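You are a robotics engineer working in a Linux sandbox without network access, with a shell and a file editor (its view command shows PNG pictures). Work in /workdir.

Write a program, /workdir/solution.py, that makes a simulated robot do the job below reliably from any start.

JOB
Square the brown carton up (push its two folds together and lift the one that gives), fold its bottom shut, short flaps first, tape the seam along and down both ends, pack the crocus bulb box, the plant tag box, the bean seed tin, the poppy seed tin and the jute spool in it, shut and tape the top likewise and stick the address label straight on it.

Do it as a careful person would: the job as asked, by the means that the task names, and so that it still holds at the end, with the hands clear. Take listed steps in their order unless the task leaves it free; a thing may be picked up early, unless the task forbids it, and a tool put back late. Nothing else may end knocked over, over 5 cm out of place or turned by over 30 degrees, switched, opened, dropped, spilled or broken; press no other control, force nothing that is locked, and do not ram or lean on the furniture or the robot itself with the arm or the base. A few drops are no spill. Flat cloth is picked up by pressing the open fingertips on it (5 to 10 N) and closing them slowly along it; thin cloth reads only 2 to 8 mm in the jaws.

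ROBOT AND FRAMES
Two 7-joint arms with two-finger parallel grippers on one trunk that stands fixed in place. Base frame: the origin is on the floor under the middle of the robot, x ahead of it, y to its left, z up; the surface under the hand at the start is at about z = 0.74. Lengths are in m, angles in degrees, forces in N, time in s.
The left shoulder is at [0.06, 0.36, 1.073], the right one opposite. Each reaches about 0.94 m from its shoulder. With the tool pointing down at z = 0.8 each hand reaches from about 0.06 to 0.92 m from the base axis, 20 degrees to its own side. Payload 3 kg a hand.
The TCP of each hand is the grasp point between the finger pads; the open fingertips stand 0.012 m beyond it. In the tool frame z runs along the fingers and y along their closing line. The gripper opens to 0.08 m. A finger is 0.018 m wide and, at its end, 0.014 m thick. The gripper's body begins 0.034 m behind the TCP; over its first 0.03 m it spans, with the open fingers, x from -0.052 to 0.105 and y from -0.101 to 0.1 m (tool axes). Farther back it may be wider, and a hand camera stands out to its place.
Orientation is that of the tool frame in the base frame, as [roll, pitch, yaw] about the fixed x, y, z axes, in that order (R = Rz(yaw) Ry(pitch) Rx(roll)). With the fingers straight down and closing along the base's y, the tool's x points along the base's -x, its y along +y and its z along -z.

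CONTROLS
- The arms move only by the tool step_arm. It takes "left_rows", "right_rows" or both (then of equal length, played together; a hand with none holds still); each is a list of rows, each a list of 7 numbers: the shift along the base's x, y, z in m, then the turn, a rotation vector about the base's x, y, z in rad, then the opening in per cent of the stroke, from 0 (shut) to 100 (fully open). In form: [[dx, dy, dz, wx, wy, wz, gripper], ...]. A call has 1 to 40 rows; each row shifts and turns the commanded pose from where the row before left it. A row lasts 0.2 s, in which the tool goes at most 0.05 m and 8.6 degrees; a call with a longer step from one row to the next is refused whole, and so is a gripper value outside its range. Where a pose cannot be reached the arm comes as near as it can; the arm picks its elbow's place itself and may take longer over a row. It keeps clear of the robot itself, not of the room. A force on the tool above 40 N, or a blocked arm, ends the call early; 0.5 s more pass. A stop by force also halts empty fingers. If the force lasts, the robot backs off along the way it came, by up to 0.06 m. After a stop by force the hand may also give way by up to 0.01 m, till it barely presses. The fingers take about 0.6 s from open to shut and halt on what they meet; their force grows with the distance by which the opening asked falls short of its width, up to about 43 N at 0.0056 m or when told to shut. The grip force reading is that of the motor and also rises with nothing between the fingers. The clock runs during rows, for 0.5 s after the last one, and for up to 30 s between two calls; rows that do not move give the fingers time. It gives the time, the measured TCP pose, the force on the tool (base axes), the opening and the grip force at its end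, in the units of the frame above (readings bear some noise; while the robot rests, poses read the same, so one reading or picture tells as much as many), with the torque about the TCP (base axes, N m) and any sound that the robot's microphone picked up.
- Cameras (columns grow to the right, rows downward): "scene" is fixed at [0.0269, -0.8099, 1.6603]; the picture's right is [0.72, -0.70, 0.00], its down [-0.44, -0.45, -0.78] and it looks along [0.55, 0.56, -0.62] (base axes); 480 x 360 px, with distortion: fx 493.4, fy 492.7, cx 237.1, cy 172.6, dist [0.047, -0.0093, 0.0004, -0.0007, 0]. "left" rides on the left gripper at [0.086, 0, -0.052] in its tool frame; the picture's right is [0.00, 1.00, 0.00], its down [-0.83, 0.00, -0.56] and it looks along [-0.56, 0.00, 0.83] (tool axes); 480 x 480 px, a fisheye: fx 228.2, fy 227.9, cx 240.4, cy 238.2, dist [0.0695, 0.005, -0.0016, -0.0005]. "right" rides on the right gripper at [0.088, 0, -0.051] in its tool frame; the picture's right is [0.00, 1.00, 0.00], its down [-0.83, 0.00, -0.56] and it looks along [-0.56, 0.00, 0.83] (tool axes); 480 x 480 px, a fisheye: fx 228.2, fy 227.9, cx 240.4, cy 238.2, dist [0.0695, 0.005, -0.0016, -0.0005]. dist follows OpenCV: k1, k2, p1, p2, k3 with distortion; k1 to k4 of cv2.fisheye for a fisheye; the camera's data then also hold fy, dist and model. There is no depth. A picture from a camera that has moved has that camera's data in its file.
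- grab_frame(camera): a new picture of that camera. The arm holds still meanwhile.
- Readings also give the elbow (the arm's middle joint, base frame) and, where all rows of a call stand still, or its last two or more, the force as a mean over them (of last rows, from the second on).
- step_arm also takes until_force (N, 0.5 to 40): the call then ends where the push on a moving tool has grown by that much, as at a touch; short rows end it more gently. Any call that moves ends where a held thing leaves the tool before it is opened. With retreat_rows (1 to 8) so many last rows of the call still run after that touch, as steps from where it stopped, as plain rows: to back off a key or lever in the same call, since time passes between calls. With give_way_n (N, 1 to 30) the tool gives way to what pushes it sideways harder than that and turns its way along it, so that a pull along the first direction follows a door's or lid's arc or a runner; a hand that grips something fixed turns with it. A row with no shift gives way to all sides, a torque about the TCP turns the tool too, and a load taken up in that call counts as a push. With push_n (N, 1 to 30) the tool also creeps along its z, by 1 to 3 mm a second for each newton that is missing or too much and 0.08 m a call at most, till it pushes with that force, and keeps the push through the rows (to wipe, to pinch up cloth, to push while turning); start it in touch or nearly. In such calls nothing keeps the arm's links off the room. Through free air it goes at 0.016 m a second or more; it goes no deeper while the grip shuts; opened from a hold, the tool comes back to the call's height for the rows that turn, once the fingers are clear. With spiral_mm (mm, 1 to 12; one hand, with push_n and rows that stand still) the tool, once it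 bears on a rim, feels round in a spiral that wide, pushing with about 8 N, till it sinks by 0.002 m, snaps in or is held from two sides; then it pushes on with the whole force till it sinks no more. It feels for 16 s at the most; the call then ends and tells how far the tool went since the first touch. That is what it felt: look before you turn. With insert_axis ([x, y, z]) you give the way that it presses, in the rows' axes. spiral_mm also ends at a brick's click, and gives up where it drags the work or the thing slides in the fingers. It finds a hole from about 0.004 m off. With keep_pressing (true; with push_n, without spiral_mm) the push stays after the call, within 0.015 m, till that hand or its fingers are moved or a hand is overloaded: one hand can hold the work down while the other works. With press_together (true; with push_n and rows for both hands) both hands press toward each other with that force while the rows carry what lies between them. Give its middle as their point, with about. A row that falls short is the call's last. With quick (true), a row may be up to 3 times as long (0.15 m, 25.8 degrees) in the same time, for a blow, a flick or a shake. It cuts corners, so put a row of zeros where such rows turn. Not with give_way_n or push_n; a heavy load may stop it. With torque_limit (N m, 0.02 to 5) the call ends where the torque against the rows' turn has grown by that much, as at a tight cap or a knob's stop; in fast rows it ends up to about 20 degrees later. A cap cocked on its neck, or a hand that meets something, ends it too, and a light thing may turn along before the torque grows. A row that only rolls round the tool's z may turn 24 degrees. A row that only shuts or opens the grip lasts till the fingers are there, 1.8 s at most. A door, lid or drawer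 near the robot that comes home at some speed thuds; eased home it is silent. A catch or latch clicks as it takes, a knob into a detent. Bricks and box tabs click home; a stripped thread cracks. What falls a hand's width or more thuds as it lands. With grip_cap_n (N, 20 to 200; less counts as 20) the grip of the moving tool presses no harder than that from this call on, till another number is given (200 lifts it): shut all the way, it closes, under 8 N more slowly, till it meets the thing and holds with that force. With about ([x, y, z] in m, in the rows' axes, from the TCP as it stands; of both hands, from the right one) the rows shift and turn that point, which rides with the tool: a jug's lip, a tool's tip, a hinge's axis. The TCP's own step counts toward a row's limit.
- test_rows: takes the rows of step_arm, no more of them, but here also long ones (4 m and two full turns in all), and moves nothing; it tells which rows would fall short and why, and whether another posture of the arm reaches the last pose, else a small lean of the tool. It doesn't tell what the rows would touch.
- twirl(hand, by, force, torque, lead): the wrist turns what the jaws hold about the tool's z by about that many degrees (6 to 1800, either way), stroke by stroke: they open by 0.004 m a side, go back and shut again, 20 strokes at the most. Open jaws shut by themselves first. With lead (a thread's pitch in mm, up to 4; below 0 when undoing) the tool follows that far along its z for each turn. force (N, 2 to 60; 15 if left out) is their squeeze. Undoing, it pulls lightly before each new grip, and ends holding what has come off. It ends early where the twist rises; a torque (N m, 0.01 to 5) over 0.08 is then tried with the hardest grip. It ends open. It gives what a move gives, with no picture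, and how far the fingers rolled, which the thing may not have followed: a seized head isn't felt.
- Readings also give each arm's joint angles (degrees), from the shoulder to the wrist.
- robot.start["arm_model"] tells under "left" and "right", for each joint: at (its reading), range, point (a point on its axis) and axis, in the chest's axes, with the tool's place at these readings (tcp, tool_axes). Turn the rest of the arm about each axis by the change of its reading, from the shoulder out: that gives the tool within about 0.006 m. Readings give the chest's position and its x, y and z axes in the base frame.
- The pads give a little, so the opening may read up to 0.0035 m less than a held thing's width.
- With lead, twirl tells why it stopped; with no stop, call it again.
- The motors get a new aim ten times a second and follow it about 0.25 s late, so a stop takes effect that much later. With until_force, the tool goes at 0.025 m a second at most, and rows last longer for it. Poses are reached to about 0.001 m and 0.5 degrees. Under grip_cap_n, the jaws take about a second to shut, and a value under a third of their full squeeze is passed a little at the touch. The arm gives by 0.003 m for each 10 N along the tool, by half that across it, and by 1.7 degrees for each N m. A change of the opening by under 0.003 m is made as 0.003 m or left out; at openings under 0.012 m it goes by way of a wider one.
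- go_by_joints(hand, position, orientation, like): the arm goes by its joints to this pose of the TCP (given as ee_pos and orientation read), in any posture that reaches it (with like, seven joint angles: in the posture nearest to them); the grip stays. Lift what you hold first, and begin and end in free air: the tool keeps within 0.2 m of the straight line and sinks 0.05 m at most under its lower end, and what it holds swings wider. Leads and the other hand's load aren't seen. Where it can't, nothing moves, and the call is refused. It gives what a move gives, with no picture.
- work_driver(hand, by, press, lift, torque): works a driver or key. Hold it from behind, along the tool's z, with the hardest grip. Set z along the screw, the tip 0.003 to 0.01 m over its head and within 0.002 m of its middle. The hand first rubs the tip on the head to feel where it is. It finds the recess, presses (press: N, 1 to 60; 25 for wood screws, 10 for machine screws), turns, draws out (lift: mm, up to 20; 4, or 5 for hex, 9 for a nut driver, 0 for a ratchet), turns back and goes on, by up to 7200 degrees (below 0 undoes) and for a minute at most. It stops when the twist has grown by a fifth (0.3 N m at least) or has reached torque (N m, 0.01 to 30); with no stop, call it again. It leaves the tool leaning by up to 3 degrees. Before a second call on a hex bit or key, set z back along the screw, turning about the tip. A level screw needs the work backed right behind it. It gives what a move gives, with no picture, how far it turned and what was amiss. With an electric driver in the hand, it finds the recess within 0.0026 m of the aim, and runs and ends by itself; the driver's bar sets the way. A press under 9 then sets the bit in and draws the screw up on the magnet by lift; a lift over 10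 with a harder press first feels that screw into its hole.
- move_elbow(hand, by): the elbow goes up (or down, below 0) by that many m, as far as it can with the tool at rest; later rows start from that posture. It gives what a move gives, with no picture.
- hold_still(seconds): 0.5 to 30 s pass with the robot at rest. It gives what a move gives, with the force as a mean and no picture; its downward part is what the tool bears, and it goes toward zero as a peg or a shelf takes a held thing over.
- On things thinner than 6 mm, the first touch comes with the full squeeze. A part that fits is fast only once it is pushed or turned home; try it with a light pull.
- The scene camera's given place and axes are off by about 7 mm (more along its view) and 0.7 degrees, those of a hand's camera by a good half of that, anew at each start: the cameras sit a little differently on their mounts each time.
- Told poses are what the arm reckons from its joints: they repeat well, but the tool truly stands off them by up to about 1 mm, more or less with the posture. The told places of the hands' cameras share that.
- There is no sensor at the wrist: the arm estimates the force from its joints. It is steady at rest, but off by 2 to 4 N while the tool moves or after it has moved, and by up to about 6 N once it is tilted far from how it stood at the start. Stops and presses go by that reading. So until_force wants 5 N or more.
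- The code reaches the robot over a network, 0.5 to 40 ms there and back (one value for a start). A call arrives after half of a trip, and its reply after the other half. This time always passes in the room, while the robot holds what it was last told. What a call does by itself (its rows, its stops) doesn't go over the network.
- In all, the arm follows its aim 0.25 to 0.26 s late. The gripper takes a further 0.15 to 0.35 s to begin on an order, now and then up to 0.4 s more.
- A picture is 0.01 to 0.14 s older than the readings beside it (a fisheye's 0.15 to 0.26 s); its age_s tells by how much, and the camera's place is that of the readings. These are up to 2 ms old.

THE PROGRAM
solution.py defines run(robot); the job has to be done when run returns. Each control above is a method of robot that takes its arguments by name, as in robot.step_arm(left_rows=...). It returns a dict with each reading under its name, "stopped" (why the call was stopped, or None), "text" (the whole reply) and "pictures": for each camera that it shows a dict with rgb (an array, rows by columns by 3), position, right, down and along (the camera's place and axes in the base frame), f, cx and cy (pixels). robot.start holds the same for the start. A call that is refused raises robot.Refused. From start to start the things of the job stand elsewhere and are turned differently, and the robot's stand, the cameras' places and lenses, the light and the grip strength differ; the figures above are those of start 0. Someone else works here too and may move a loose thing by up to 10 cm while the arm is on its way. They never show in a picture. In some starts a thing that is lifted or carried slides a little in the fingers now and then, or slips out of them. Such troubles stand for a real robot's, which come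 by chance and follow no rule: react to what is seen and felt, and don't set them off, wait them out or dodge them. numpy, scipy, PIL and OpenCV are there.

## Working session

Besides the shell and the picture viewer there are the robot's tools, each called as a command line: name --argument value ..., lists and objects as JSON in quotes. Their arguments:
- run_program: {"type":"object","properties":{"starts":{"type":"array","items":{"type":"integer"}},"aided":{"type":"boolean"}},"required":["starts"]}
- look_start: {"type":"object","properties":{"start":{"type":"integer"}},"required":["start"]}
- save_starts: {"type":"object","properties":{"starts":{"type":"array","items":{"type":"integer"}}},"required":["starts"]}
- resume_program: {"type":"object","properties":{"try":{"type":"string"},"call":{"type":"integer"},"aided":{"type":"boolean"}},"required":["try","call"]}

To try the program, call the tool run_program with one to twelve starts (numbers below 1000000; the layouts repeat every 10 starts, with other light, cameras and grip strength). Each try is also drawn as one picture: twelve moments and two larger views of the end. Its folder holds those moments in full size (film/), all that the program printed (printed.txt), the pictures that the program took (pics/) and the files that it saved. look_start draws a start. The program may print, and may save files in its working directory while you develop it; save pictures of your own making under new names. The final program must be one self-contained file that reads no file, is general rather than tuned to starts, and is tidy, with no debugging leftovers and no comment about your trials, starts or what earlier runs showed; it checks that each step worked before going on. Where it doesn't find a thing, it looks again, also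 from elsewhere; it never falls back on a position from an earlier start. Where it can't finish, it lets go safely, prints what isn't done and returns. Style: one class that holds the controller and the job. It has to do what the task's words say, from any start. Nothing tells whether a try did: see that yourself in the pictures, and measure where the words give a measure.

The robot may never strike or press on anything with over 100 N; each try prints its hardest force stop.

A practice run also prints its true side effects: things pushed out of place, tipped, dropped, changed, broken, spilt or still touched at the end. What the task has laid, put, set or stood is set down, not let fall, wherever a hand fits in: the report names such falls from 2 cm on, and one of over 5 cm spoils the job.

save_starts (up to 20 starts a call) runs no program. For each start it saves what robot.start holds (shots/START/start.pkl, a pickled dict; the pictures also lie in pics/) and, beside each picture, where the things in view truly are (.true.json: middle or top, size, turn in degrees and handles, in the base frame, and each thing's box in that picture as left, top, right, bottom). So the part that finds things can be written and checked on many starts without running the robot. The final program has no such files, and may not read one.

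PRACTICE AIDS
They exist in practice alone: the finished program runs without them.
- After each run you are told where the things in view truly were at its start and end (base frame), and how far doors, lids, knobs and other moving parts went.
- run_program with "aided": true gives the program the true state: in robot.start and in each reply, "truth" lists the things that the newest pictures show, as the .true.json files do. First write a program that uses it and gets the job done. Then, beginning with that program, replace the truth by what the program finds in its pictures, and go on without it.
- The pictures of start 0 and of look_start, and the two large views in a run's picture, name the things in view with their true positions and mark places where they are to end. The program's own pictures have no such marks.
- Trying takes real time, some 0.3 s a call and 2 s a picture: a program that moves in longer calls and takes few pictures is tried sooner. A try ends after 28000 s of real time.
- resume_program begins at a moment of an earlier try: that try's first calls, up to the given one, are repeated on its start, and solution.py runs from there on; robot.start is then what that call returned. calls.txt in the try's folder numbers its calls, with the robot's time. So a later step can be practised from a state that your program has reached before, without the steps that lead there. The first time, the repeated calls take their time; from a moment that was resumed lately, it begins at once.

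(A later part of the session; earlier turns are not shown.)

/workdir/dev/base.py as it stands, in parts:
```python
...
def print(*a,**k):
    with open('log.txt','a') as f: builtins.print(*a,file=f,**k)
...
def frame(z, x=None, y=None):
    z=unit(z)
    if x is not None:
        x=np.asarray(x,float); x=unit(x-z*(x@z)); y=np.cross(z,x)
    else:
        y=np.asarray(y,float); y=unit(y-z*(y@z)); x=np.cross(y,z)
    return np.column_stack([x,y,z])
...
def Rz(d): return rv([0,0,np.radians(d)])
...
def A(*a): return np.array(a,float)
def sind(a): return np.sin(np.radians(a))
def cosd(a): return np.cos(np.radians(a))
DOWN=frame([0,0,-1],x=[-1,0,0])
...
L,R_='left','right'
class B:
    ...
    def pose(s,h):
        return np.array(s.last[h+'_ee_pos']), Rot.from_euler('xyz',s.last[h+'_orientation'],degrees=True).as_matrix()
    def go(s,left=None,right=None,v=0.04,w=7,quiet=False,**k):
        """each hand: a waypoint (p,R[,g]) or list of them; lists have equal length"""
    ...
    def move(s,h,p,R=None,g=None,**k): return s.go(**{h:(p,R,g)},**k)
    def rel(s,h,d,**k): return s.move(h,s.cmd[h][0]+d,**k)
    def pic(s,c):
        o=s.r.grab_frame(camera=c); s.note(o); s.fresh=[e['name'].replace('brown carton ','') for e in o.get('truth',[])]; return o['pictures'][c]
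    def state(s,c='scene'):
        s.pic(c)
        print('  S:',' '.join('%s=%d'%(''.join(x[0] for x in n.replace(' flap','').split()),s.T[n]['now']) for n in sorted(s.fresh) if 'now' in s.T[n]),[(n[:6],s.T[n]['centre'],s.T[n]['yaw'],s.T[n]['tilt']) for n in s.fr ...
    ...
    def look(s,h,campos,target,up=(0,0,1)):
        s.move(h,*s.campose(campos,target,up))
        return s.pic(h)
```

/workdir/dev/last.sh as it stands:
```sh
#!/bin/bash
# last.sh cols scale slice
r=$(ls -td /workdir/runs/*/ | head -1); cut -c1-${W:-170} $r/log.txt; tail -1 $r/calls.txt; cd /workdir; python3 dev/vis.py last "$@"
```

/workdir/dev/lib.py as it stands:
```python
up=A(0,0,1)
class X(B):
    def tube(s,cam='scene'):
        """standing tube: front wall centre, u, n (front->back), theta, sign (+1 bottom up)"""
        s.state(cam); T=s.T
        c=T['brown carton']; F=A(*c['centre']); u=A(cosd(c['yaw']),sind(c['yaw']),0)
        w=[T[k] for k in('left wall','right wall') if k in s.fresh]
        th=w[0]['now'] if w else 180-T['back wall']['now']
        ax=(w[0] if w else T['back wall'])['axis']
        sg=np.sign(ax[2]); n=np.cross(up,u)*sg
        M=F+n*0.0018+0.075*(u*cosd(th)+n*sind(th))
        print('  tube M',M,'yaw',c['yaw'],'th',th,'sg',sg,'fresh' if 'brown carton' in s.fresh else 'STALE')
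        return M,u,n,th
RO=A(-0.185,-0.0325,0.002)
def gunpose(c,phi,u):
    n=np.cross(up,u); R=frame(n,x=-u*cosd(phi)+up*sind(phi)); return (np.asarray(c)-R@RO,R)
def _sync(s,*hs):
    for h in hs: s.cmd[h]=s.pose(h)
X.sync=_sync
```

View /workdir/runs/028_start6/film.png

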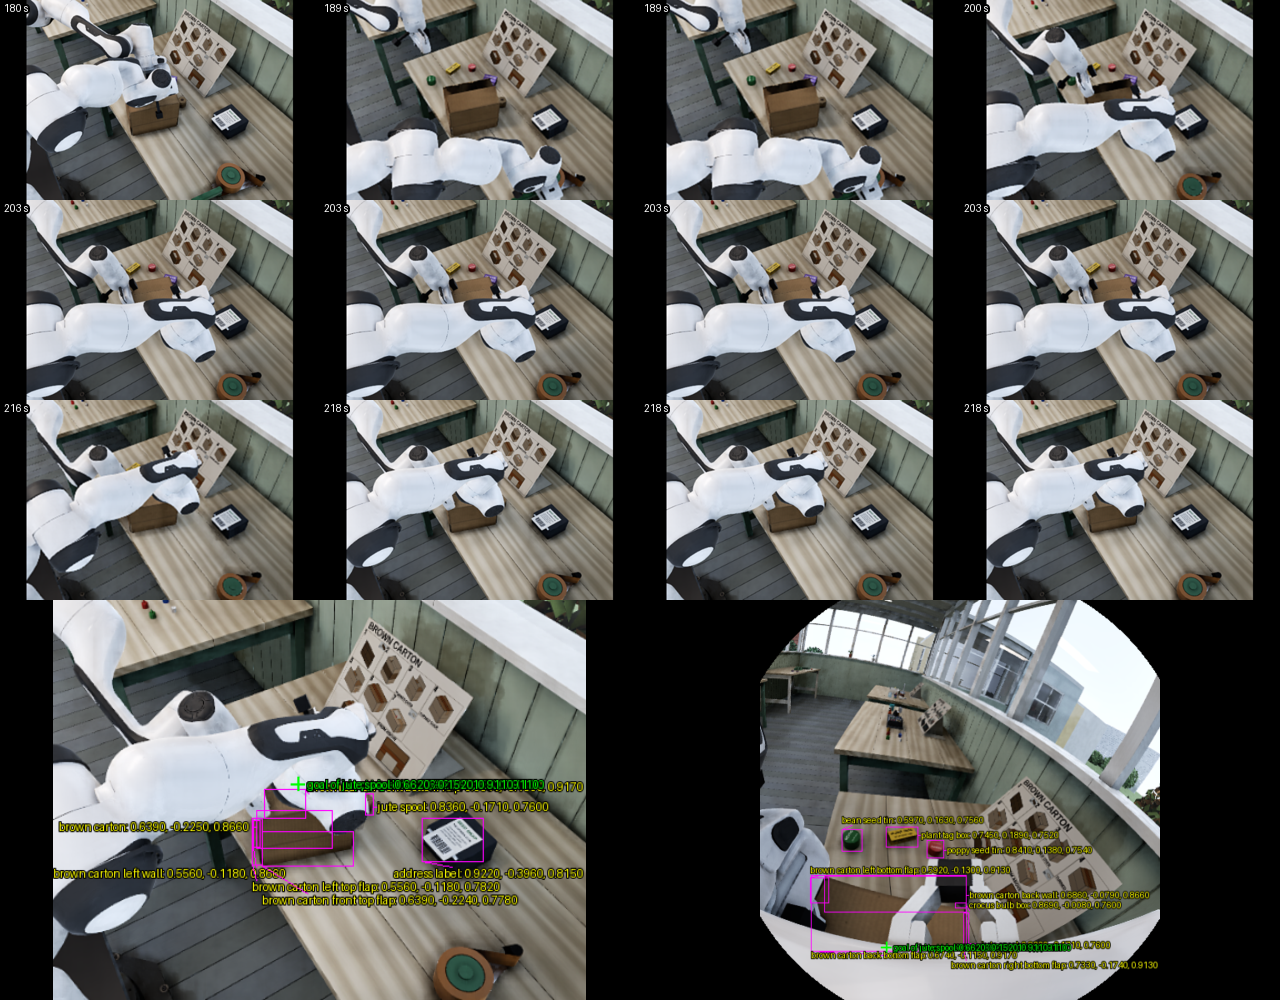

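```bash
cd /workdir
cat > dev/e1.py <<'E'
def run(robot):
    b=X(robot); Z=0.74
    b.go((b.cmd[L][0]+A(0,0.02,0.04),None),(b.cmd[R_][0]+A(0,-0.02,0.04),None),v=0.01)
    b.go((b.cmd[L][0]+A(0,0.06,0.06),None),(b.cmd[R_][0]+A(0,-0.06,0.06),None),v=0.02); b.sync(L,R_)
    b.go((A(0.55,0.1,1.05),DOWN),(A(0.6,-0.55,1.0),DOWN),quiet=True)
    M,u,n,th=b.tube(); O=A(M[0],M[1],0.9205)
    b.pic(R_); g=b.T['green tape gun']
    Q=Rz(g['yaw']); Rg=Q@DOWN; p=A(*g['handles'][0])+Q@A(0.052,0,0.002)
    b.move(R_,p+up*0.08,Rg,60,quiet=True); b.move(R_,p,Rg,60,v=0.02,quiet=True); b.move(R_,p,Rg,0)
    b.move(R_,p+up*0.05,Rg,0,v=0.015); b.move(R_,p+up*0.3,Rg,v=0.025)
    b.go(right=gunpose(O+0.1*u-0.15*n+0.1*up,70,u))
    def hold(dz,g):
        R=frame(-up*cosd(20)+u*sind(20),x=-u); return (O-0.085*u+dz*up-R@A(0,0,0.012)+up*0.003,R,g)
    b.go(left=hold(0.08,70))
    b.go(left=[hold(0.035,70)],v=0.02); b.go(left=[hold(0.015,60),hold(-0.008,55)],v=0.008)
    M,u,n,th=b.tube(L); O=A(M[0],M[1],0.9205)
    def G(s,z,phi): return gunpose(O+s*u+z*up,phi,u)
    def F():
        o=b.last; c=b.pose(R_)[0]+b.pose(R_)[1]@RO-O; print('     roller s,n,z',np.round(A(c@u,c@n,c[2])*1000,1),'tq',o['right_torque'],'FL',o['left_contact_force'])
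    b.go(right=G(0.15,0.05,95)); F()
    b.go(right=G(0.145,-0.05,100),v=0.02); F(); b.state(R_)
    b.go(right=G(0.1255-0.004,-0.05,100),v=0.004); F(); b.state(R_)
    b.go(right=G(0.1255-0.004,-0.03,100),v=0.005); F(); b.state(R_)
    b.go(right=G(0.1255-0.004,0,100),v=0.005); F(); b.state(R_)
    b.go(right=[G(0.1135+0.008*cosd(a),0.008*sind(a),100-a/3) for a in (30,60,90)],v=0.005); F(); b.state(R_)
    b.go(right=G(0.06,0.008,70),v=0.008); F(); b.state(R_); b.state(); b.state(L)
E
cat dev/base.py dev/lib.py dev/e1.py > solution.py
```

```text
(no output)
```

resume_program --try "026_start6" --call 169 --aided true

```text
start 6: the program ran to its end; ended at 219 s after 30 calls; force stops 0; side effects: seed carton back bottom is still touched; seed carton front bottom is still touched; sp gun is still touched; picture: runs/029_start6/film.png
truly, at the start (base frame, m): brown carton middle [0.626, -0.173, 0.742], turned -84.0 degrees; crocus bulb box middle [0.869, -0.008, 0.76], turned -49.0 degrees; brown carton inside top [0.582, -0.178, 0.818], turned -84.0 degrees; plant tag box middle [0.745, 0.189, 0.752], turned 18.0 degrees; bean seed tin middle [0.597, 0.163, 0.756], turned 68.0 degrees; poppy seed tin middle [0.841, 0.138, 0.754], turned 164.0 degrees; jute spool middle [0.836, -0.171, 0.76], turned 46.0 degrees; address label middle [0.922, -0.396, 0.815], turned -90.0 degrees; brown carton back bottom flap middle [0.554, -0.332, 0.751], turned to 0.0 degrees (shut 90.0, open 0.0); brown carton front bottom flap middle [0.538, -0.183, 0.742], turned to 0.0 degrees (shut 90.0, open 0.0); brown carton left bottom flap middle [0.538, -0.147, 0.748], turned to 0.0 degrees (shut 90.0, open 0.0); brown carton back wall middle [0.642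, -0.322, 0.751], turned to 178.0 degrees (shut 90.0, open 0.0); brown carton left top flap middle [0.707, -0.129, 0.748], turned to 0.0 degrees (shut 90.0, open 0.0); brown carton left wall middle [0.622, -0.138, 0.748], turned to 2.0 degrees (shut 90.0, open 0.0); brown carton right wall middle [0.646, -0.357, 0.744], turned to 2.0 degrees (shut 90.0, open 0.0); brown carton front top flap middle [0.714, -0.163, 0.742], turned to 0.0 degrees (shut 90.0, open 0.0)
truly, at the end (base frame, m): brown carton middle [0.636, -0.243, 0.866], turned -16.0 degrees; brown carton inside top [0.657, -0.169, 0.911], turned -16.0 degrees; plant tag box middle [0.745, 0.189, 0.752], turned 18.0 degrees; bean seed tin middle [0.597, 0.163, 0.756], turned 68.0 degrees; poppy seed tin middle [0.841, 0.138, 0.754], turned 164.0 degrees; address label middle [0.922, -0.396, 0.815], turned -90.0 degrees; brown carton left bottom flap middle [0.586, -0.149, 0.913], turned to 90.0 degrees (shut 90.0, open 0.0); green tape gun middle [0.712, -0.185, 1.081], turned -16.0 degrees; brown carton left wall middle [0.549, -0.138, 0.866], turned to 89.9 degrees (shut 90.0, open 0.0); brown carton front bottom flap middle [0.646, -0.206, 0.917], turned to 90.3 degrees (shut 90.0, open 0.0); brown carton back bottom flap middle [0.668, -0.132, 0.917], turned to 90.3 degrees (shut 90.0, open 0.0); brown carton back wall middle [0.678, -0.095, 0.866], turned to 90.1 degrees (shut 90.0, open 0.0); brown carton left top flap middle [0.549, -0.138, 0.782], turned to -0.1 degrees (shut 90.0, open 0.0); brown carton front top flap middle [0.636, -0.242, 0.778], turned to 1.1 degrees (shut 90.0, open 0.0)
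truly, parts that move: brown carton back bottom flap turns from 90 (shut) to 0 (open) degrees: 0 at the start, 0 to 90.3 on the way, 90.3 at the end; brown carton front bottom flap turns from 90 (shut) to 0 (open) degrees: 0 at the start, 0 to 90.3 on the way, 90.3 at the end; brown carton left bottom flap turns from 90 (shut) to 0 (open) degrees: 0 at the start, 0 to 90 on the way, 90 at the end; brown carton back wall turns from 90 (shut) to 0 (open) degrees: 178 at the start, 90.1 to 178 on the way, 90.1 at the end; brown carton left top flap turns from 90 (shut) to 0 (open) degrees: 0 at the start, -0.1 to 0 on the way, -0.1 at the end; brown carton left wall turns from 90 (shut) to 0 (open) degrees: 2 at the start, 2 to 89.9 on the way, 89.9 at the end; brown carton right wall turns from 90 (shut) to 0 (open) degrees: 2 at the start, 2 to 2 on the way, 2 at the end; brown carton front top flap turns from 90 (shut) to 0 (open) degrees: 0 at the start, 0 to 2.1 on the way, 1.1 at the end
```

```bash
cd /workdir; dev/last.sh 3 1.0 ' -6:'
```

```text
l t 181.2 [ 0.6639 -0.131   0.971 ] e [-0.6 -0.8 -4.2] 0.2 F [-1.7, 0.7, 2.2] w 0.0559 [4, 53, 46, 74, -8, 54, -70]
r t 181.2 [ 0.6523 -0.2111  0.9698] e [ 0.4  1.4 -3.6] 0.3 F [0.6, 2.6, 0.5] w 0.0559 [-36, 20, 48, 122, 23, 34, -83]
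l t 182.8 [ 0.6643 -0.071   1.0306] e [-0.2 -0.8 -4.6] 0.2 F [-1.8, 0.6, 0.5] w 0.0559 [-6, 44, 50, 82, -4, 58, -73]
r t 182.8 [ 0.6525 -0.2712  1.0304] e [ 0.6  1.3 -3. ] 0.3 F [0.6, 1.2, 1.0] w 0.0559 [-44, 11, 49, 120, 28, 46, -89]
  S: bb=43 bt=1 bw=90 fb=51 lb=87 lt=0 lw=89 [('brown ', [0.635, -0.242, 0.866], -16.0, 90), ('green ', [0.731, -0.614, 0.769], -8.0, 0)]
  tube M [ 0.6569 -0.1684  0.866 ] yaw -16.0 th 89.4 sg 1.0 fresh
r t 190.6 [ 0.6865 -0.6252  0.7706] e [-1.   1.  -0.4] 0.2 F [-0.3, 2.0, 1.6] w 0.0221 [-40, 50, 19, 93, -22, 40, -2]
r t 192.0 [ 0.6864 -0.6257  0.8202] e [-1.1  0.5 -0.8] 0.3 F [0.0, 2.2, -2.7] w 0.0221 [-40, 44, 20, 95, -20, 45, -3]
r t 194.6 [ 0.6866 -0.6259  1.0703] e [-0.9  0.3 -0.7] 0.3 F [-0.5, 0.8, -3.3] w 0.0221 [-44, 26, 26, 85, -12, 71, -8]
r t 198.6 [ 0.6785 -0.3331  1.2054] e [-1.2 -0.1 -0.1] 0.3 F [0.3, 2.0, -4.5] w 0.0221 [-55, 13, 42, 110, 83, 84, 40]
l t 200.6 [ 0.5719 -0.1433  1.0151] e [0.6 0.5 0.3] 0.7 F [0.2, -1.4, 2.0] w 0.0559 [17, 29, 34, 96, -36, 47, 52]
l t 201.7 [ 0.5718 -0.1436  0.9706] e [0.5 0.2 0.8] 0.5 F [-0.2, 0.1, 3.6] w 0.0559 [19, 32, 31, 98, -40, 42, 55]
l t 203.4 [ 0.5713 -0.145   0.933 ] e [ 0.  -1.2  6.2] 0.6 F [-0.1, -0.8, 12.0] w 0.0432 [20, 35, 29, 99, -42, 38, 58]
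  S: bb=90 bw=90 fb=90 lb=90 lt=0 lw=89 rb=90 [('brown ', [0.636, -0.243, 0.867], -16.0, 90), ('green ', [0.709, -0.34, 1.172], -16.0, 90)]
  tube M [ 0.6573 -0.1692  0.867 ] yaw -16.0 th 89.9 sg 1.0 fresh
r t 205.2 [ 0.8467 -0.225   1.1513] e [-0.9  0.8 -0.7] 0.5 F [0.1, 3.9, -5.2] w 0.0221 [-27, 46, 38, 73, 72, 65, 73]
     roller s,n,z [150.2  -0.   49. ] tq [-0.42, 0.08, -0.45] FL [0.2, -0.6, 11.8]
r t 206.9 [ 0.8566 -0.2282  1.0462] e [-1.2  0.6 -0.8] 0.5 F [0.9, 2.5, -3.7] w 0.0221 [-25, 56, 36, 70, 71, 65, 70]
     roller s,n,z [144.9   0.3 -51.3] tq [-0.33, 0.11, 0.01] FL [0.4, 0.2, 11.9]
  S: bb=90 bw=90 fb=90 lb=90 lt=0 lw=89 rb=90 [('brown ', [0.636, -0.243, 0.867], -16.0, 90), ('green ', [0.867, -0.229, 1.002], 163.0, 90)]
r t 208.7 [ 0.8351 -0.2231  1.047 ] e [-0.1 -0.8 -0. ] 1.2 F [3.5, 2.9, -4.5] w 0.0221 [-28, 51, 37, 78, 73, 64, 66]
     roller s,n,z [125.   -1.5 -51.2] tq [-0.22, -0.57, -0.38] FL [-1.6, 1.4, 12.2]
  S: bb=90 bw=90 fb=90 lb=90 lt=0 lw=89 rb=90 [('brown ', [0.635, -0.243, 0.867], -16.0, 90), ('green ', [0.846, -0.224, 1.003], 164.0, 90)]
r t 210.1 [ 0.8348 -0.2228  1.0669] e [-0.4 -0.5 -0.1] 1.3 F [2.6, 1.7, -5.2] w 0.0221 [-28, 50, 37, 78, 73, 64, 68]
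     roller s,n,z [125.   -1.6 -31.5] tq [-0.24, -0.59, -0.56] FL [-2.2, 1.4, 12.1]
  S: bb=90 bw=90 fb=90 lb=90 lt=0 lw=89 rb=90 [('brown ', [0.635, -0.243, 0.867], -16.0, 90), ('green ', [0.845, -0.224, 1.022], 165.0, 90)]
r t 211.8 [ 0.834  -0.2228  1.0972] e [-1.2 -0.5  0.2] 0.8 F [2.5, 2.3, -1.6] w 0.0221 [-28, 47, 38, 78, 74, 64, 71]
     roller s,n,z [122.7  -1.8  -0.6] tq [-0.26, -0.26, -0.61] FL [0.5, -0.3, 11.6]
  S: bb=90 bw=90 fb=90 lb=90 lt=0 lw=89 rb=90 [('brown ', [0.636, -0.243, 0.866], -16.0, 90), ('green ', [0.844, -0.224, 1.053], 165.0, 90)]
   !! ['heard: rip']
r t 217.0 [ 0.7327 -0.1929  1.1134] e [-1.7  0.5 -0.1] 0.2 F [1.4, 2.1, -2.6] w 0.0221 [-40, 30, 47, 105, 84, 63, 31]
     roller s,n,z [112.4  -0.4   8.1] tq [0.01, -0.16, -0.13] FL [0.4, -0.1, 11.2]
  S: bb=90 bw=90 fb=90 lb=90 lt=0 lw=89 rb=90 [('brown ', [0.636, -0.243, 0.866], -16.0, 90), ('green ', [0.763, -0.2, 1.08], -16.0, 90)]
   !! ['heard: rip']
r t 219.0 [ 0.6813 -0.1778  1.1142] e [-1.7  0.8  0.7] 0.5 F [2.0, 2.1, 2.9] w 0.0221 [-45, 20, 50, 116, 91, 65, 27]
     roller s,n,z [59.8 -0.1  9. ] tq [-0.35, -0.07, -0.06] FL [0.7, -0.2, 10.9]
  S: bb=90 bw=90 fb=90 lb=90 lt=0 lw=89 rb=90 [('brown ', [0.636, -0.243, 0.866], -16.0, 90), ('green ', [0.712, -0.185, 1.081], -16.0, 90)]
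  S: bb=90 bw=90 fb=90 ft=1 lb=90 lt=0 lw=89 [('brown ', [0.636, -0.243, 0.866], -16.0, 90), ('green ', [0.712, -0.185, 1.081], -16.0, 90)]
  S: bb=90 bw=90 fb=90 ft=1 lb=90 lt=0 lw=89 [('brown ', [0.636, -0.243, 0.866], -16.0, 90), ('green ', [0.712, -0.185, 1.081], -16.0, 90)]
199 219.1 s grab_frame
/workdir/runs/029_start6 ['233_right', '235_right', '237_right', '239_right', '240_scene', '241_left']
```

View /workdir/v/m.png

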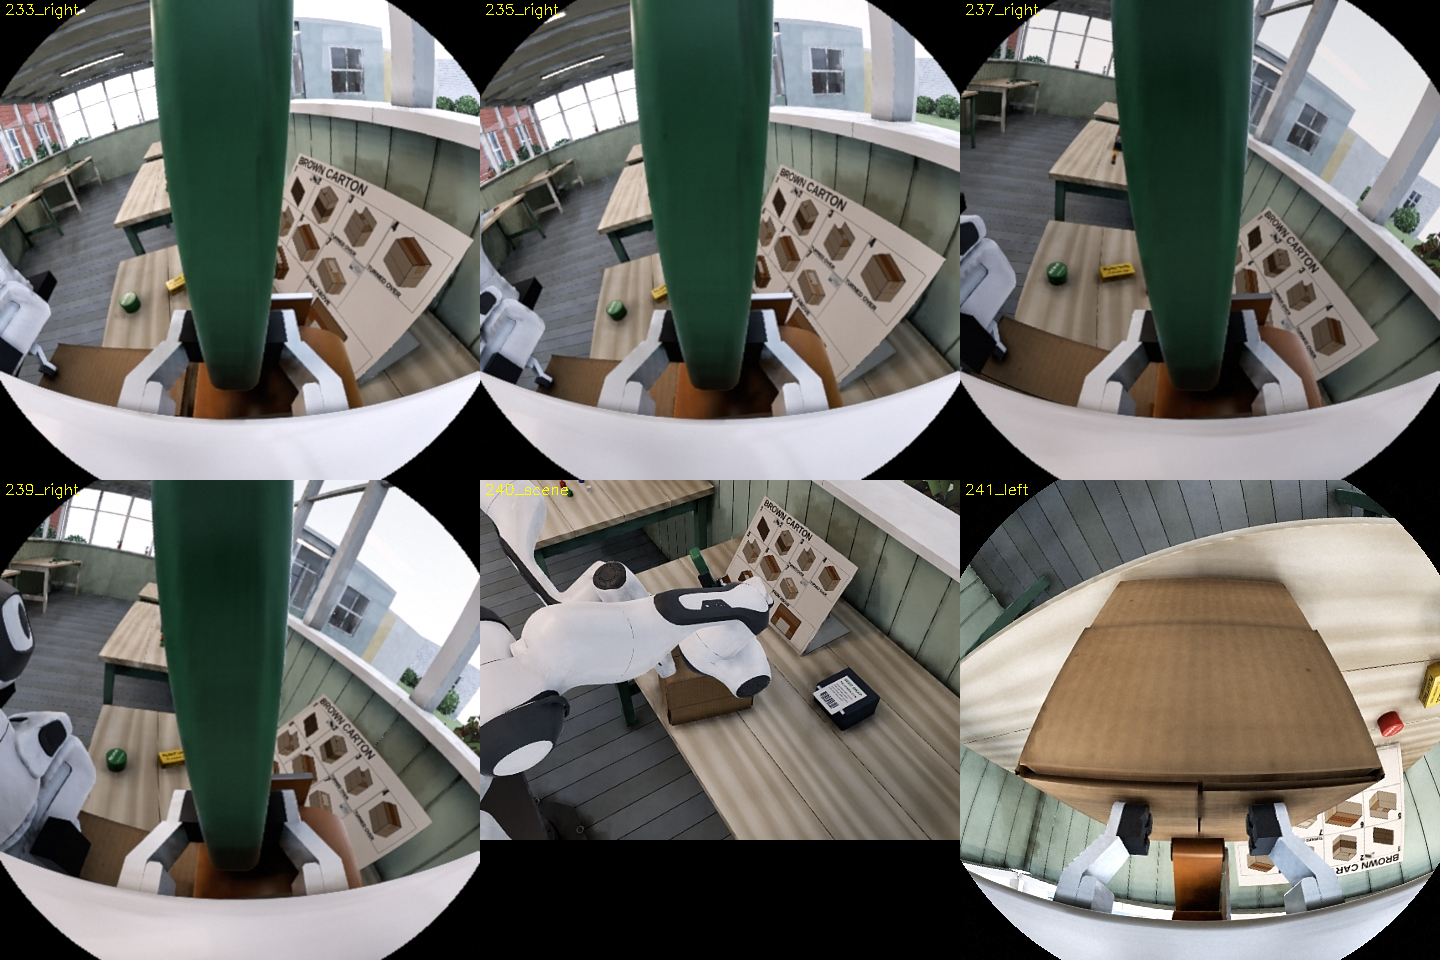

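```bash
cd /workdir
cat > dev/e1.py <<'E'
def run(robot):
    b=X(robot); Z=0.74
    M,u,n,th=b.tube(L); O=A(M[0],M[1],0.9205)
    def G(s,z,phi): return gunpose(O+s*u+z*up,phi,u)
    def F():
        o=b.last; c=b.pose(R_)[0]+b.pose(R_)[1]@RO-O; print('     roller s,n,z',np.round(A(c@u,c@n,c[2])*1000,1),'tq',o['right_torque'],'FL',o['left_contact_force'])
    b.cmd[R_]=G(0.06,0.008,70)
    b.go(right=G(0.04,0.008,72),v=0.008); F()
    b.rel(L,up*0.04,v=0.01); b.sync(L); b.state(L)
    def side(dz):
        R=frame(-up*cosd(45)-n*sind(45),x=n); return (O+0.06*n+up*(dz+0.0064)-R@A(0,0,0.012),R,70)
    b.rel(L,n*0.15+up*0.02); b.go(left=side(0.03)); b.state(L); b.go(left=side(-0.008),v=0.008)
    b.go(right=G(-0.04,0.008,60),v=0.01); F(); b.state(L)
    b.go(right=G(-0.1135,0.008,40),v=0.01); F(); b.state(L)
    b.go(right=[G(-0.1135-0.008*sind(a),0.008*cosd(a),40-a/6) for a in (30,60,90)],v=0.005); F()
    b.go(right=G(-0.1215,-0.03,25),v=0.005); F()
    b.go(right=G(-0.1215,-0.065,25),v=0.005); F(); b.state()
    b.go(right=G(-0.1215,-0.065,50),v=0.005); F(); b.state()
    for phi in (60,70):
        d=-0.012*cosd(phi)+0.024*sind(phi)
        b.go(right=G(-0.1095-d,-0.065,phi),v=0.005,w=3); F(); b.state()
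E
cat dev/base.py dev/lib.py dev/e1.py > solution.py
```

```text
(no output)
```

resume_program --try "029_start6" --call 199 --aided true

```text
start 6: the program ran to its end; ended at 249 s after 22 calls; force stops 0; side effects: seed carton back bottom is still touched; sp gun is still touched; picture: runs/030_start6/film.png
truly, at the start (base frame, m): brown carton middle [0.626, -0.173, 0.742], turned -84.0 degrees; crocus bulb box middle [0.869, -0.008, 0.76], turned -49.0 degrees; brown carton inside top [0.582, -0.178, 0.818], turned -84.0 degrees; plant tag box middle [0.745, 0.189, 0.752], turned 18.0 degrees; bean seed tin middle [0.597, 0.163, 0.756], turned 68.0 degrees; poppy seed tin middle [0.841, 0.138, 0.754], turned 164.0 degrees; jute spool middle [0.836, -0.171, 0.76], turned 46.0 degrees; address label middle [0.922, -0.396, 0.815], turned -90.0 degrees; brown carton back bottom flap middle [0.554, -0.332, 0.751], turned to 0.0 degrees (shut 90.0, open 0.0); brown carton front bottom flap middle [0.538, -0.183, 0.742], turned to 0.0 degrees (shut 90.0, open 0.0); brown carton left bottom flap middle [0.538, -0.147, 0.748], turned to 0.0 degrees (shut 90.0, open 0.0); brown carton back wall middle [0.642, -0.322, 0.751], turned to 178.0 degrees (shut 90.0, open 0.0); brown carton left top flap middle [0.707, -0.129, 0.748], turned to 0.0 degrees (shut 90.0, open 0.0); brown carton left wall middle [0.622, -0.138, 0.748], turned to 2.0 degrees (shut 90.0, open 0.0); brown carton right wall middle [0.646, -0.357, 0.744], turned to 2.0 degrees (shut 90.0, open 0.0); brown carton front top flap middle [0.714, -0.163, 0.742], turned to 0.0 degrees (shut 90.0, open 0.0)
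truly, at the end (base frame, m): brown carton middle [0.644, -0.242, 0.866], turned -14.0 degrees; crocus bulb box middle [0.869, -0.008, 0.76], turned -49.0 degrees; brown carton inside top [0.663, -0.168, 0.911], turned -14.0 degrees; bean seed tin middle [0.597, 0.163, 0.756], turned 68.0 degrees; jute spool middle [0.836, -0.171, 0.76], turned 46.0 degrees; address label middle [0.922, -0.396, 0.815], turned -90.0 degrees; brown carton back bottom flap middle [0.673, -0.13, 0.917], turned to 90.3 degrees (shut 90.0, open 0.0); brown carton back wall middle [0.682, -0.093, 0.866], turned to 90.1 degrees (shut 90.0, open 0.0); green tape gun middle [0.524, -0.128, 1.01], turned -13.0 degrees; brown carton right bottom flap middle [0.735, -0.186, 0.913], turned to 90.0 degrees (shut 90.0, open 0.0); brown carton front bottom flap middle [0.654, -0.205, 0.917], turned to 90.3 degrees (shut 90.0, open 0.0); brown carton left wall middle [0.555, -0.14, 0.866], turned to 89.9 degrees (shut 90.0, open 0.0); brown carton back top flap middle [0.682, -0.095, 0.778], turned to 2.2 degrees (shut 90.0, open 0.0); brown carton front top flap middle [0.644, -0.242, 0.778], turned to 0.2 degrees (shut 90.0, open 0.0); carton leaflet middle [1.057, 0.015, 0.873], turned -89.0 degrees; label feeder middle [0.948, -0.396, 0.777], turned -90.0 degrees
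truly, parts that move: brown carton back bottom flap turns from 90 (shut) to 0 (open) degrees: 0 at the start, 0 to 90.3 on the way, 90.3 at the end; brown carton front bottom flap turns from 90 (shut) to 0 (open) degrees: 0 at the start, 0 to 90.3 on the way, 90.3 at the end; brown carton left bottom flap turns from 90 (shut) to 0 (open) degrees: 0 at the start, 0 to 90 on the way, 90 at the end; brown carton back wall turns from 90 (shut) to 0 (open) degrees: 178 at the start, 90.1 to 178 on the way, 90.1 at the end; brown carton left top flap turns from 90 (shut) to 0 (open) degrees: 0 at the start, -0.1 to 0 on the way, -0.1 at the end; brown carton left wall turns from 90 (shut) to 0 (open) degrees: 2 at the start, 2 to 89.9 on the way, 89.9 at the end; brown carton right wall turns from 90 (shut) to 0 (open) degrees: 2 at the start, 2 to 89.9 on the way, 89.9 at the end; brown carton front top flap turns from 90 (shut) to 0 (open) degrees: 0 at the start, 0 to 2.1 on the way, 0.2 at the end
```

```bash
cd /workdir; dev/last.sh 3 1.0 ' -7:-1'
```

```text
  S: bb=90 bw=90 fb=90 lb=90 lt=0 lw=89 rb=90 [('brown ', [0.636, -0.243, 0.866], -16.0, 90), ('green ', [0.712, -0.184, 1.081], -16.0, 90)]
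  tube M [ 0.6573 -0.1692  0.866 ] yaw -16.0 th 89.9 sg 1.0 fresh
   !! ['heard: rip']
r t 220.1 [ 0.668  -0.1746  1.1155] e [-2.   0.3  1. ] 0.4 F [1.8, 2.1, 1.3] w 0.0221 [-46, 18, 51, 119, 93, 66, 28]
     roller s,n,z [39.  -0.9  9.1] tq [-0.16, 0.12, -0.16] FL [-1.9, 0.7, 12.3]
l t 221.4 [ 0.5709 -0.143   0.9665] e [-0.2  2.1 -6.5] 0.2 F [-1.1, -0.1, -0.3] w 0.0439 [19, 32, 30, 99, -39, 41, 55]
  S: bb=90 bw=90 fb=90 lb=90 lt=0 lw=89 rb=90 [('brown ', [0.636, -0.242, 0.866], -16.0, 90), ('green ', [0.697, -0.181, 1.081], -16.0, 90)]
l t 222.8 [ 0.6124 -0.0002  0.9864] e [ 0.2 -1.4 -0.1] 0.3 F [-0.1, -0.1, 1.2] w 0.0439 [1, 20, 34, 114, -31, 32, 40]
l t 226.1 [ 0.6769 -0.1045  0.9663] e [ 0.7 -1.1  0.9] 0.2 F [-0.7, 0.0, 1.3] w 0.0559 [-15, 72, 72, 78, -26, 52, -68]
  S: bb=90 bt=1 bw=90 fb=90 ft=1 lb=90 lt=0 lw=89 rb=90 rt=0 [('brown ', [0.636, -0.243, 0.866], -16.0, 90), ('green ', [0.697, -0.181, 1.081], -16.0, 90)]
l t 227.7 [ 0.6764 -0.105   0.9335] e [ 0.2 -1.6  6.1] 0.1 F [-0.5, -1.3, 14.0] w 0.0557 [-14, 74, 70, 79, -26, 49, -69]
   !! ['heard: rip, rip, rip']
r t 230.6 [ 0.5538 -0.1424  1.1058] e [-2.6 -0.   0.8] 0.4 F [0.8, 3.0, 2.0] w 0.0219 [-48, -7, 52, 141, 108, 80, 12]
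     roller s,n,z [-41.6  -1.2   9.2] tq [-0.21, -0.27, -0.39] FL [-0.8, -0.2, 13.7]
  S: bb=90 bt=1 bw=90 fb=90 ft=0 lb=90 lt=0 lw=89 rb=90 rt=0 [('brown ', [0.636, -0.242, 0.866], -16.0, 90), ('green ', [0.589, -0.151, 1.078], -16.0, 90)]
   !! ['heard: rip, rip']
r t 234.0 [ 0.43   -0.106   1.0722] e [-1.5  0.5 -0.1] 0.6 F [1.0, 2.6, -5.1] w 0.0221 [-37, -31, 51, 163, 124, 91, -6]
     roller s,n,z [-116.6   -0.3    6.6] tq [0.02, 0.35, -0.23] FL [-1.1, -0.5, 13.2]
  S: bb=90 bt=1 bw=90 fb=90 ft=1 lb=90 lt=0 lw=89 rb=90 rt=0 [('brown ', [0.636, -0.243, 0.866], -16.0, 90), ('green ', [0.472, -0.116, 1.058], -16.0, 90)]
r t 237.5 [ 0.3894 -0.0945  1.0281] e [-2.6  0.7 -0. ] 0.3 F [0.2, 2.4, -5.0] w 0.0221 [-36, -32, 58, 170, 132, 93, -27]
     roller s,n,z [-124.4   -1.    -0.3] tq [-0.04, 0.37, -0.36] FL [-1.5, 0.6, 14.2]
   !! ['heard: rip']
r t 239.3 [ 0.3901 -0.0944  0.9991] e [-1.9  0.8  1. ] 0.5 F [-1.3, 2.4, -4.3] w 0.0221 [-42, -23, 62, 168, 130, 92, -35]
     roller s,n,z [-124.3   -0.7  -30.1] tq [-0.13, 0.44, -0.34] FL [-1.3, 1.3, 14.5]
r t 241.2 [ 0.3899 -0.0942  0.9639] e [-2.1  1.   0.8] 0.4 F [-1.0, 3.2, -3.8] w 0.0221 [-53, -8, 71, 166, 124, 86, -47]
     roller s,n,z [-124.3   -0.6  -65.1] tq [-0.23, 0.35, -0.42] FL [-0.9, 0.6, 14.2]
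  S: bb=90 bt=1 bw=90 fb=90 lb=90 lt=0 lw=89 rb=90 rt=0 [('brown ', [0.636, -0.243, 0.866], -16.0, 90), ('green ', [0.434, -0.105, 0.961], -16.0, 90)]
   !! ['heard: snap']
r t 245.2 [ 0.4475 -0.111   1.0179] e [-2.1  0.7 -0.2] 0.1 F [-1.6, 4.2, -4.4] w 0.0221 [-51, -15, 63, 159, 120, 88, -10]
     roller s,n,z [-124.     0.1  -65.4] tq [-0.09, 0.73, -0.43] FL [-0.6, 0.6, 14.3]
  S: bb=90 bt=1 bw=90 fb=90 lb=90 lt=0 lw=89 rb=90 rw=89 [('brown ', [0.637, -0.243, 0.866], -16.0, 90), ('green ', [0.487, -0.12, 0.996], -16.0, 90)]
r t 247.1 [ 0.4705 -0.1168  1.0338] e [-4.9  2.3  1.8] 0.9 F [-14.0, 5.2, 6.7] w 0.0221 [-52, -13, 61, 156, 117, 87, 3]
     roller s,n,z [-132.1    1.9  -64. ] tq [-0.04, 1.14, -0.43] FL [4.9, -1.9, 12.3]
  S: bb=90 bt=2 bw=90 fb=90 ft=0 lb=90 lt=0 lw=89 rb=90 [('brown ', [0.641, -0.243, 0.866], -15.0, 90), ('green ', [0.505, -0.124, 1.005], -15.0, 90)]
r t 248.9 [ 0.4969 -0.123   1.0451] e [-5.4  3.8  4.6] 1.1 F [-16.5, 6.0, 17.0] w 0.023 [-53, -8, 61, 151, 113, 84, 14]
     roller s,n,z [-136.8    3.9  -60.8] tq [-0.04, 1.2, -0.38] FL [5.7, -1.2, 11.5]
  S: bb=90 bt=2 bw=90 fb=90 ft=0 lw=89 rb=90 [('brown ', [0.644, -0.242, 0.866], -14.0, 90), ('green ', [0.524, -0.128, 1.01], -13.0, 91)]
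221 248.9 s grab_frame
/workdir/runs/030_start6 ['251_left', '254_left', '256_left', '261_scene', '263_scene', '265_scene']
```

View /workdir/v/m.png

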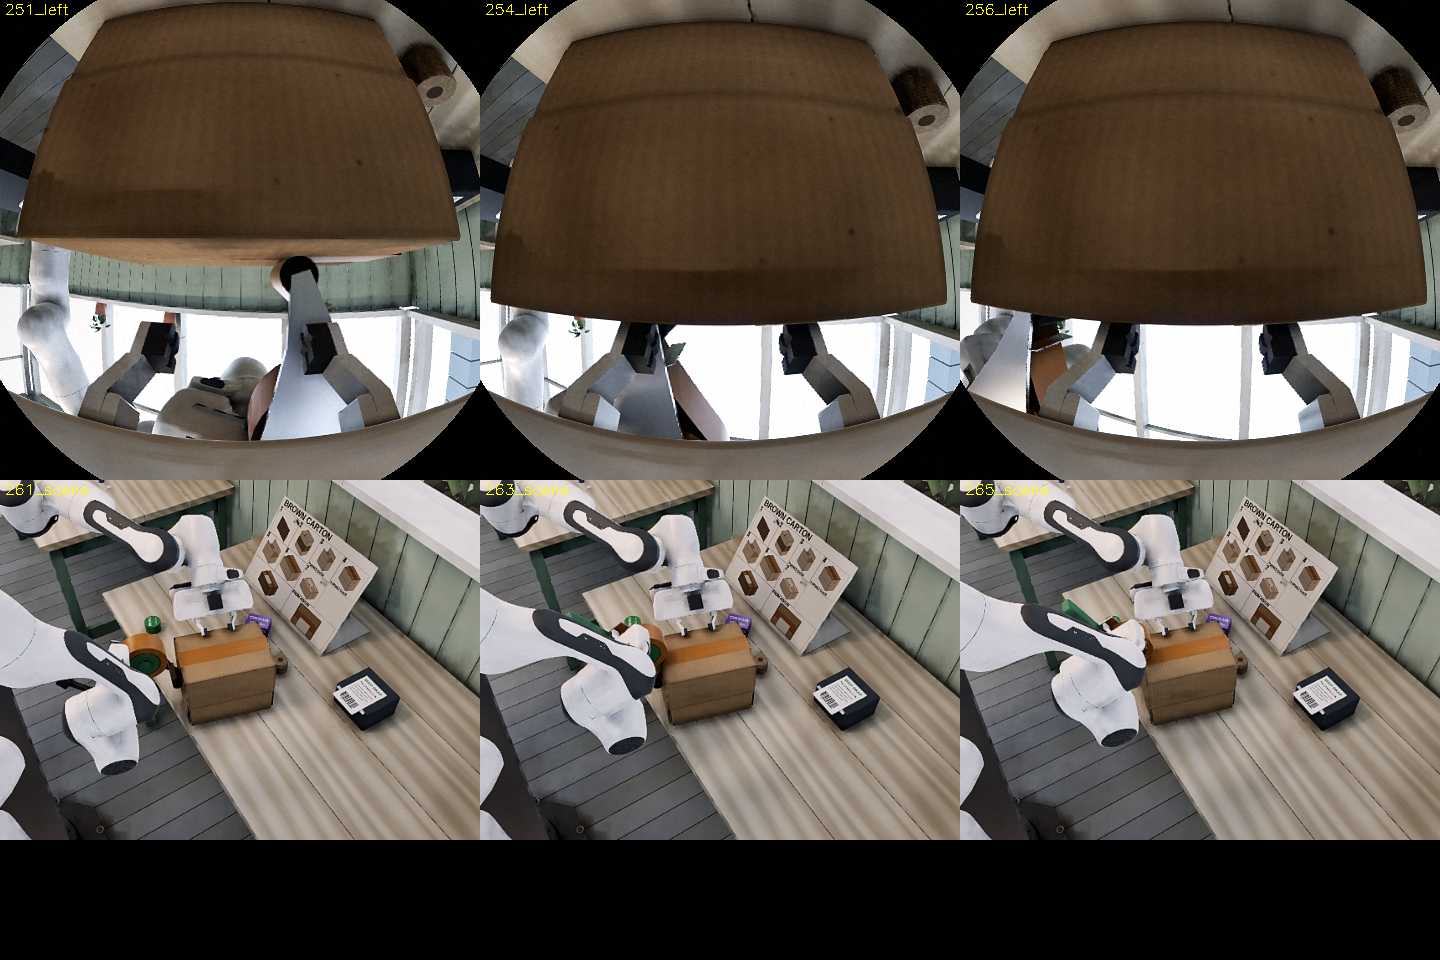

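```bash
cd /workdir
tail -8 runs/030_start6/calls.txt
cat > dev/e1.py <<'E'
def run(robot):
    b=X(robot); Z=0.74
    M,u,n,th=b.tube(L); O=A(M[0],M[1],0.9205)
    def G(s,z,phi): return gunpose(O+s*u+z*up,phi,u)
    b.go(right=G(-0.15,-0.065,55),v=0.008); b.go(right=G(-0.15,0.06,70),v=0.02)
    b.rel(L,up*0.04,v=0.01); b.sync(L); b.rel(L,n*0.15+up*0.05); b.go(left=(A(0.55,0.1,1.05),DOWN),quiet=True)
    Q=Rz(-8); Rg=Q@DOWN; p=A(0.636,-0.619,0.769)+Q@A(0.052,0,0.002)
    b.move(R_,p+up*0.3,Rg,v=0.03); b.move(R_,p+up*0.02,Rg,v=0.03); b.move(R_,p,Rg,v=0.005); b.move(R_,p,Rg,70); b.move(R_,p+up*0.3,Rg)
    b.state(R_)
    b.look(L,O-0.24*u+0.0*up,O-0.11*u-0.05*up,up=(0,0,-1))
    b.go(left=(A(0.55,0.1,1.05),DOWN),quiet=True)
    b.move(R_,O+0.1*u-0.2*n+0.15*up,Rz(60)@DOWN)
    R=frame(-up*cosd(10)+n*sind(10),x=u-0.3*n); b.move(R_,O+0.12*u+0.05*up,R); b.state(R_)
E
cat dev/base.py dev/lib.py dev/e1.py > solution.py
```

```text
214 241.2 s step_arm
215 241.2 s grab_frame
216 245.2 s step_arm
217 245.2 s grab_frame
218 247.1 s step_arm
219 247.2 s grab_frame
220 248.9 s step_arm
221 248.9 s grab_frame
```

resume_program --try "030_start6" --call 217 --aided true

```text
start 6: the program ran to its end; ended at 286 s after 18 calls; force stops 0; side effects: none; picture: runs/031_start6/film.png
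truly, at the start (base frame, m): brown carton middle [0.626, -0.173, 0.742], turned -84.0 degrees; crocus bulb box middle [0.869, -0.008, 0.76], turned -49.0 degrees; brown carton inside top [0.582, -0.178, 0.818], turned -84.0 degrees; plant tag box middle [0.745, 0.189, 0.752], turned 18.0 degrees; bean seed tin middle [0.597, 0.163, 0.756], turned 68.0 degrees; poppy seed tin middle [0.841, 0.138, 0.754], turned 164.0 degrees; jute spool middle [0.836, -0.171, 0.76], turned 46.0 degrees; address label middle [0.922, -0.396, 0.815], turned -90.0 degrees; brown carton back bottom flap middle [0.554, -0.332, 0.751], turned to 0.0 degrees (shut 90.0, open 0.0); brown carton front bottom flap middle [0.538, -0.183, 0.742], turned to 0.0 degrees (shut 90.0, open 0.0); brown carton left bottom flap middle [0.538, -0.147, 0.748], turned to 0.0 degrees (shut 90.0, open 0.0); brown carton back wall middle [0.642, -0.322, 0.751], turned to 178.0 degrees (shut 90.0, open 0.0); brown carton left top flap middle [0.707, -0.129, 0.748], turned to 0.0 degrees (shut 90.0, open 0.0); brown carton left wall middle [0.622, -0.138, 0.748], turned to 2.0 degrees (shut 90.0, open 0.0); brown carton right wall middle [0.646, -0.357, 0.744], turned to 2.0 degrees (shut 90.0, open 0.0); brown carton front top flap middle [0.714, -0.163, 0.742], turned to 0.0 degrees (shut 90.0, open 0.0)
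truly, at the end (base frame, m): brown carton middle [0.637, -0.243, 0.866], turned -16.0 degrees; crocus bulb box middle [0.869, -0.008, 0.76], turned -49.0 degrees; brown carton inside top [0.658, -0.169, 0.911], turned -16.0 degrees; plant tag box middle [0.745, 0.189, 0.752], turned 18.0 degrees; bean seed tin middle [0.597, 0.163, 0.756], turned 68.0 degrees; poppy seed tin middle [0.841, 0.138, 0.754], turned 164.0 degrees; jute spool middle [0.836, -0.171, 0.76], turned 46.0 degrees; address label middle [0.922, -0.396, 0.815], turned -90.0 degrees; brown carton right bottom flap middle [0.729, -0.189, 0.913], turned to 90.0 degrees (shut 90.0, open 0.0); brown carton right wall middle [0.766, -0.199, 0.866], turned to 89.9 degrees (shut 90.0, open 0.0); brown carton back bottom flap middle [0.668, -0.132, 0.917], turned to 90.3 degrees (shut 90.0, open 0.0); brown carton front bottom flap middle [0.647, -0.206, 0.917], turned to 90.3 degrees (shut 90.0, open 0.0); brown carton back wall middle [0.679, -0.095, 0.866], turned to 90.1 degrees (shut 90.0, open 0.0); brown carton right top flap middle [0.766, -0.2, 0.782], turned to 0.0 degrees (shut 90.0, open 0.0); brown carton left bottom flap middle [0.587, -0.149, 0.913], turned to 90.0 degrees (shut 90.0, open 0.0); brown carton front top flap middle [0.637, -0.242, 0.778], turned to 1.5 degrees (shut 90.0, open 0.0)
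truly, parts that move: brown carton back bottom flap turns from 90 (shut) to 0 (open) degrees: 0 at the start, 0 to 90.3 on the way, 90.3 at the end; brown carton front bottom flap turns from 90 (shut) to 0 (open) degrees: 0 at the start, 0 to 90.3 on the way, 90.3 at the end; brown carton left bottom flap turns from 90 (shut) to 0 (open) degrees: 0 at the start, 0 to 90 on the way, 90 at the end; brown carton back wall turns from 90 (shut) to 0 (open) degrees: 178 at the start, 90.1 to 178 on the way, 90.1 at the end; brown carton left top flap turns from 90 (shut) to 0 (open) degrees: 0 at the start, -0.1 to 0 on the way, -0.1 at the end; brown carton left wall turns from 90 (shut) to 0 (open) degrees: 2 at the start, 2 to 89.9 on the way, 89.9 at the end; brown carton right wall turns from 90 (shut) to 0 (open) degrees: 2 at the start, 2 to 89.9 on the way, 89.9 at the end; brown carton front top flap turns from 90 (shut) to 0 (open) degrees: 0 at the start, 0 to 1.5 on the way, 1.5 at the end
```

```bash
cd /workdir; dev/last.sh 3 1.0 ' -3:'
```

```text
  S: bb=90 bt=1 bw=90 fb=90 lb=90 lt=0 lw=89 rb=90 [('brown ', [0.637, -0.243, 0.866], -16.0, 90), ('green ', [0.487, -0.12, 0.996], -15.0, 90)]
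  tube M [ 0.6583 -0.1692  0.866 ] yaw -16.0 th 89.9 sg 1.0 fresh
r t 246.2 [ 0.4371 -0.108   1.0257] e [-0.  -0.1  0. ] 0.7 F [0.9, 3.1, -4.8] w 0.0221 [-47, -20, 60, 162, 122, 90, -2]
r t 248.3 [ 0.4827 -0.1215  1.1664] e [ 0.6 -0.7  0.9] 0.4 F [0.4, 3.2, -4.2] w 0.0221 [-41, -34, 46, 152, 118, 91, 36]
l t 249.6 [ 0.6773 -0.1043  0.9681] e [ 0.2  0.5 -5.5] 0.3 F [-0.1, 0.4, 0.2] w 0.0559 [-15, 72, 72, 78, -27, 52, -67]
l t 251.1 [0.7174 0.0394 1.0177] e [-1.2 -0.5 -0.4] 0.1 F [0.3, 0.8, 1.6] w 0.0559 [-31, 69, 77, 81, -24, 63, -74]
r t 260.1 [ 0.6878 -0.6252  1.0708] e [ 0.3  1.  -0.2] 0.4 F [0.8, -0.2, -3.6] w 0.0221 [-54, 29, 39, 85, -19, 72, -5]
r t 263.4 [ 0.6872 -0.6262  0.7916] e [-0.3  0.   0.6] 0.5 F [-0.6, 1.6, -2.7] w 0.0221 [-48, 50, 28, 93, -31, 45, 3]
r t 264.7 [ 0.6876 -0.626   0.7715] e [0.1 0.2 0.5] 0.5 F [-0.5, 2.4, -2.6] w 0.0221 [-47, 52, 27, 92, -32, 43, 3]
r t 265.8 [ 0.6874 -0.6262  0.7717] e [-0.1  0.   0.7] 0.5 F [-0.7, 2.0, 1.8] w 0.0559 [-47, 52, 27, 92, -32, 43, 3]
r t 267.9 [ 0.687  -0.6264  1.0713] e [-0.5 -0.2  0.3] 0.5 F [0.2, 0.3, 0.1] w 0.0559 [-53, 29, 38, 85, -18, 72, -5]
  S: bb=90 bt=1 bw=90 fb=90 lb=90 lt=0 lw=89 rb=90 rw=89 [('brown ', [0.637, -0.243, 0.866], -16.0, 90), ('green ', [0.732, -0.615, 0.769], -8.0, 0)]
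l t 274.1 [ 0.4953 -0.1234  0.8476] e [-0.1 -0.9 -0.1] 0.3 F [-1.8, 0.7, 0.7] w 0.0559 [-9, 88, 58, 121, 157, 105, -63]
r t 282.7 [ 0.6997 -0.3891  1.0715] e [ 0.4 -0.1  1. ] 0.4 F [-1.2, 1.2, 1.7] w 0.0559 [-50, 26, 56, 97, -23, 70, -49]
r t 285.9 [ 0.774  -0.2024  0.9707] e [ 0.4 -0.1  0.2] 0.8 F [-0.8, 1.6, 0.7] w 0.0559 [-31, 54, 61, 81, -40, 65, -117]
  S: bb=90 bw=90 fb=90 ft=1 lb=90 rb=90 rt=0 rw=89 [('brown ', [0.637, -0.243, 0.866], -16.0, 90)]
235 285.9 s grab_frame
/workdir/runs/031_start6 ['278_right', '281_left', '285_right']
```

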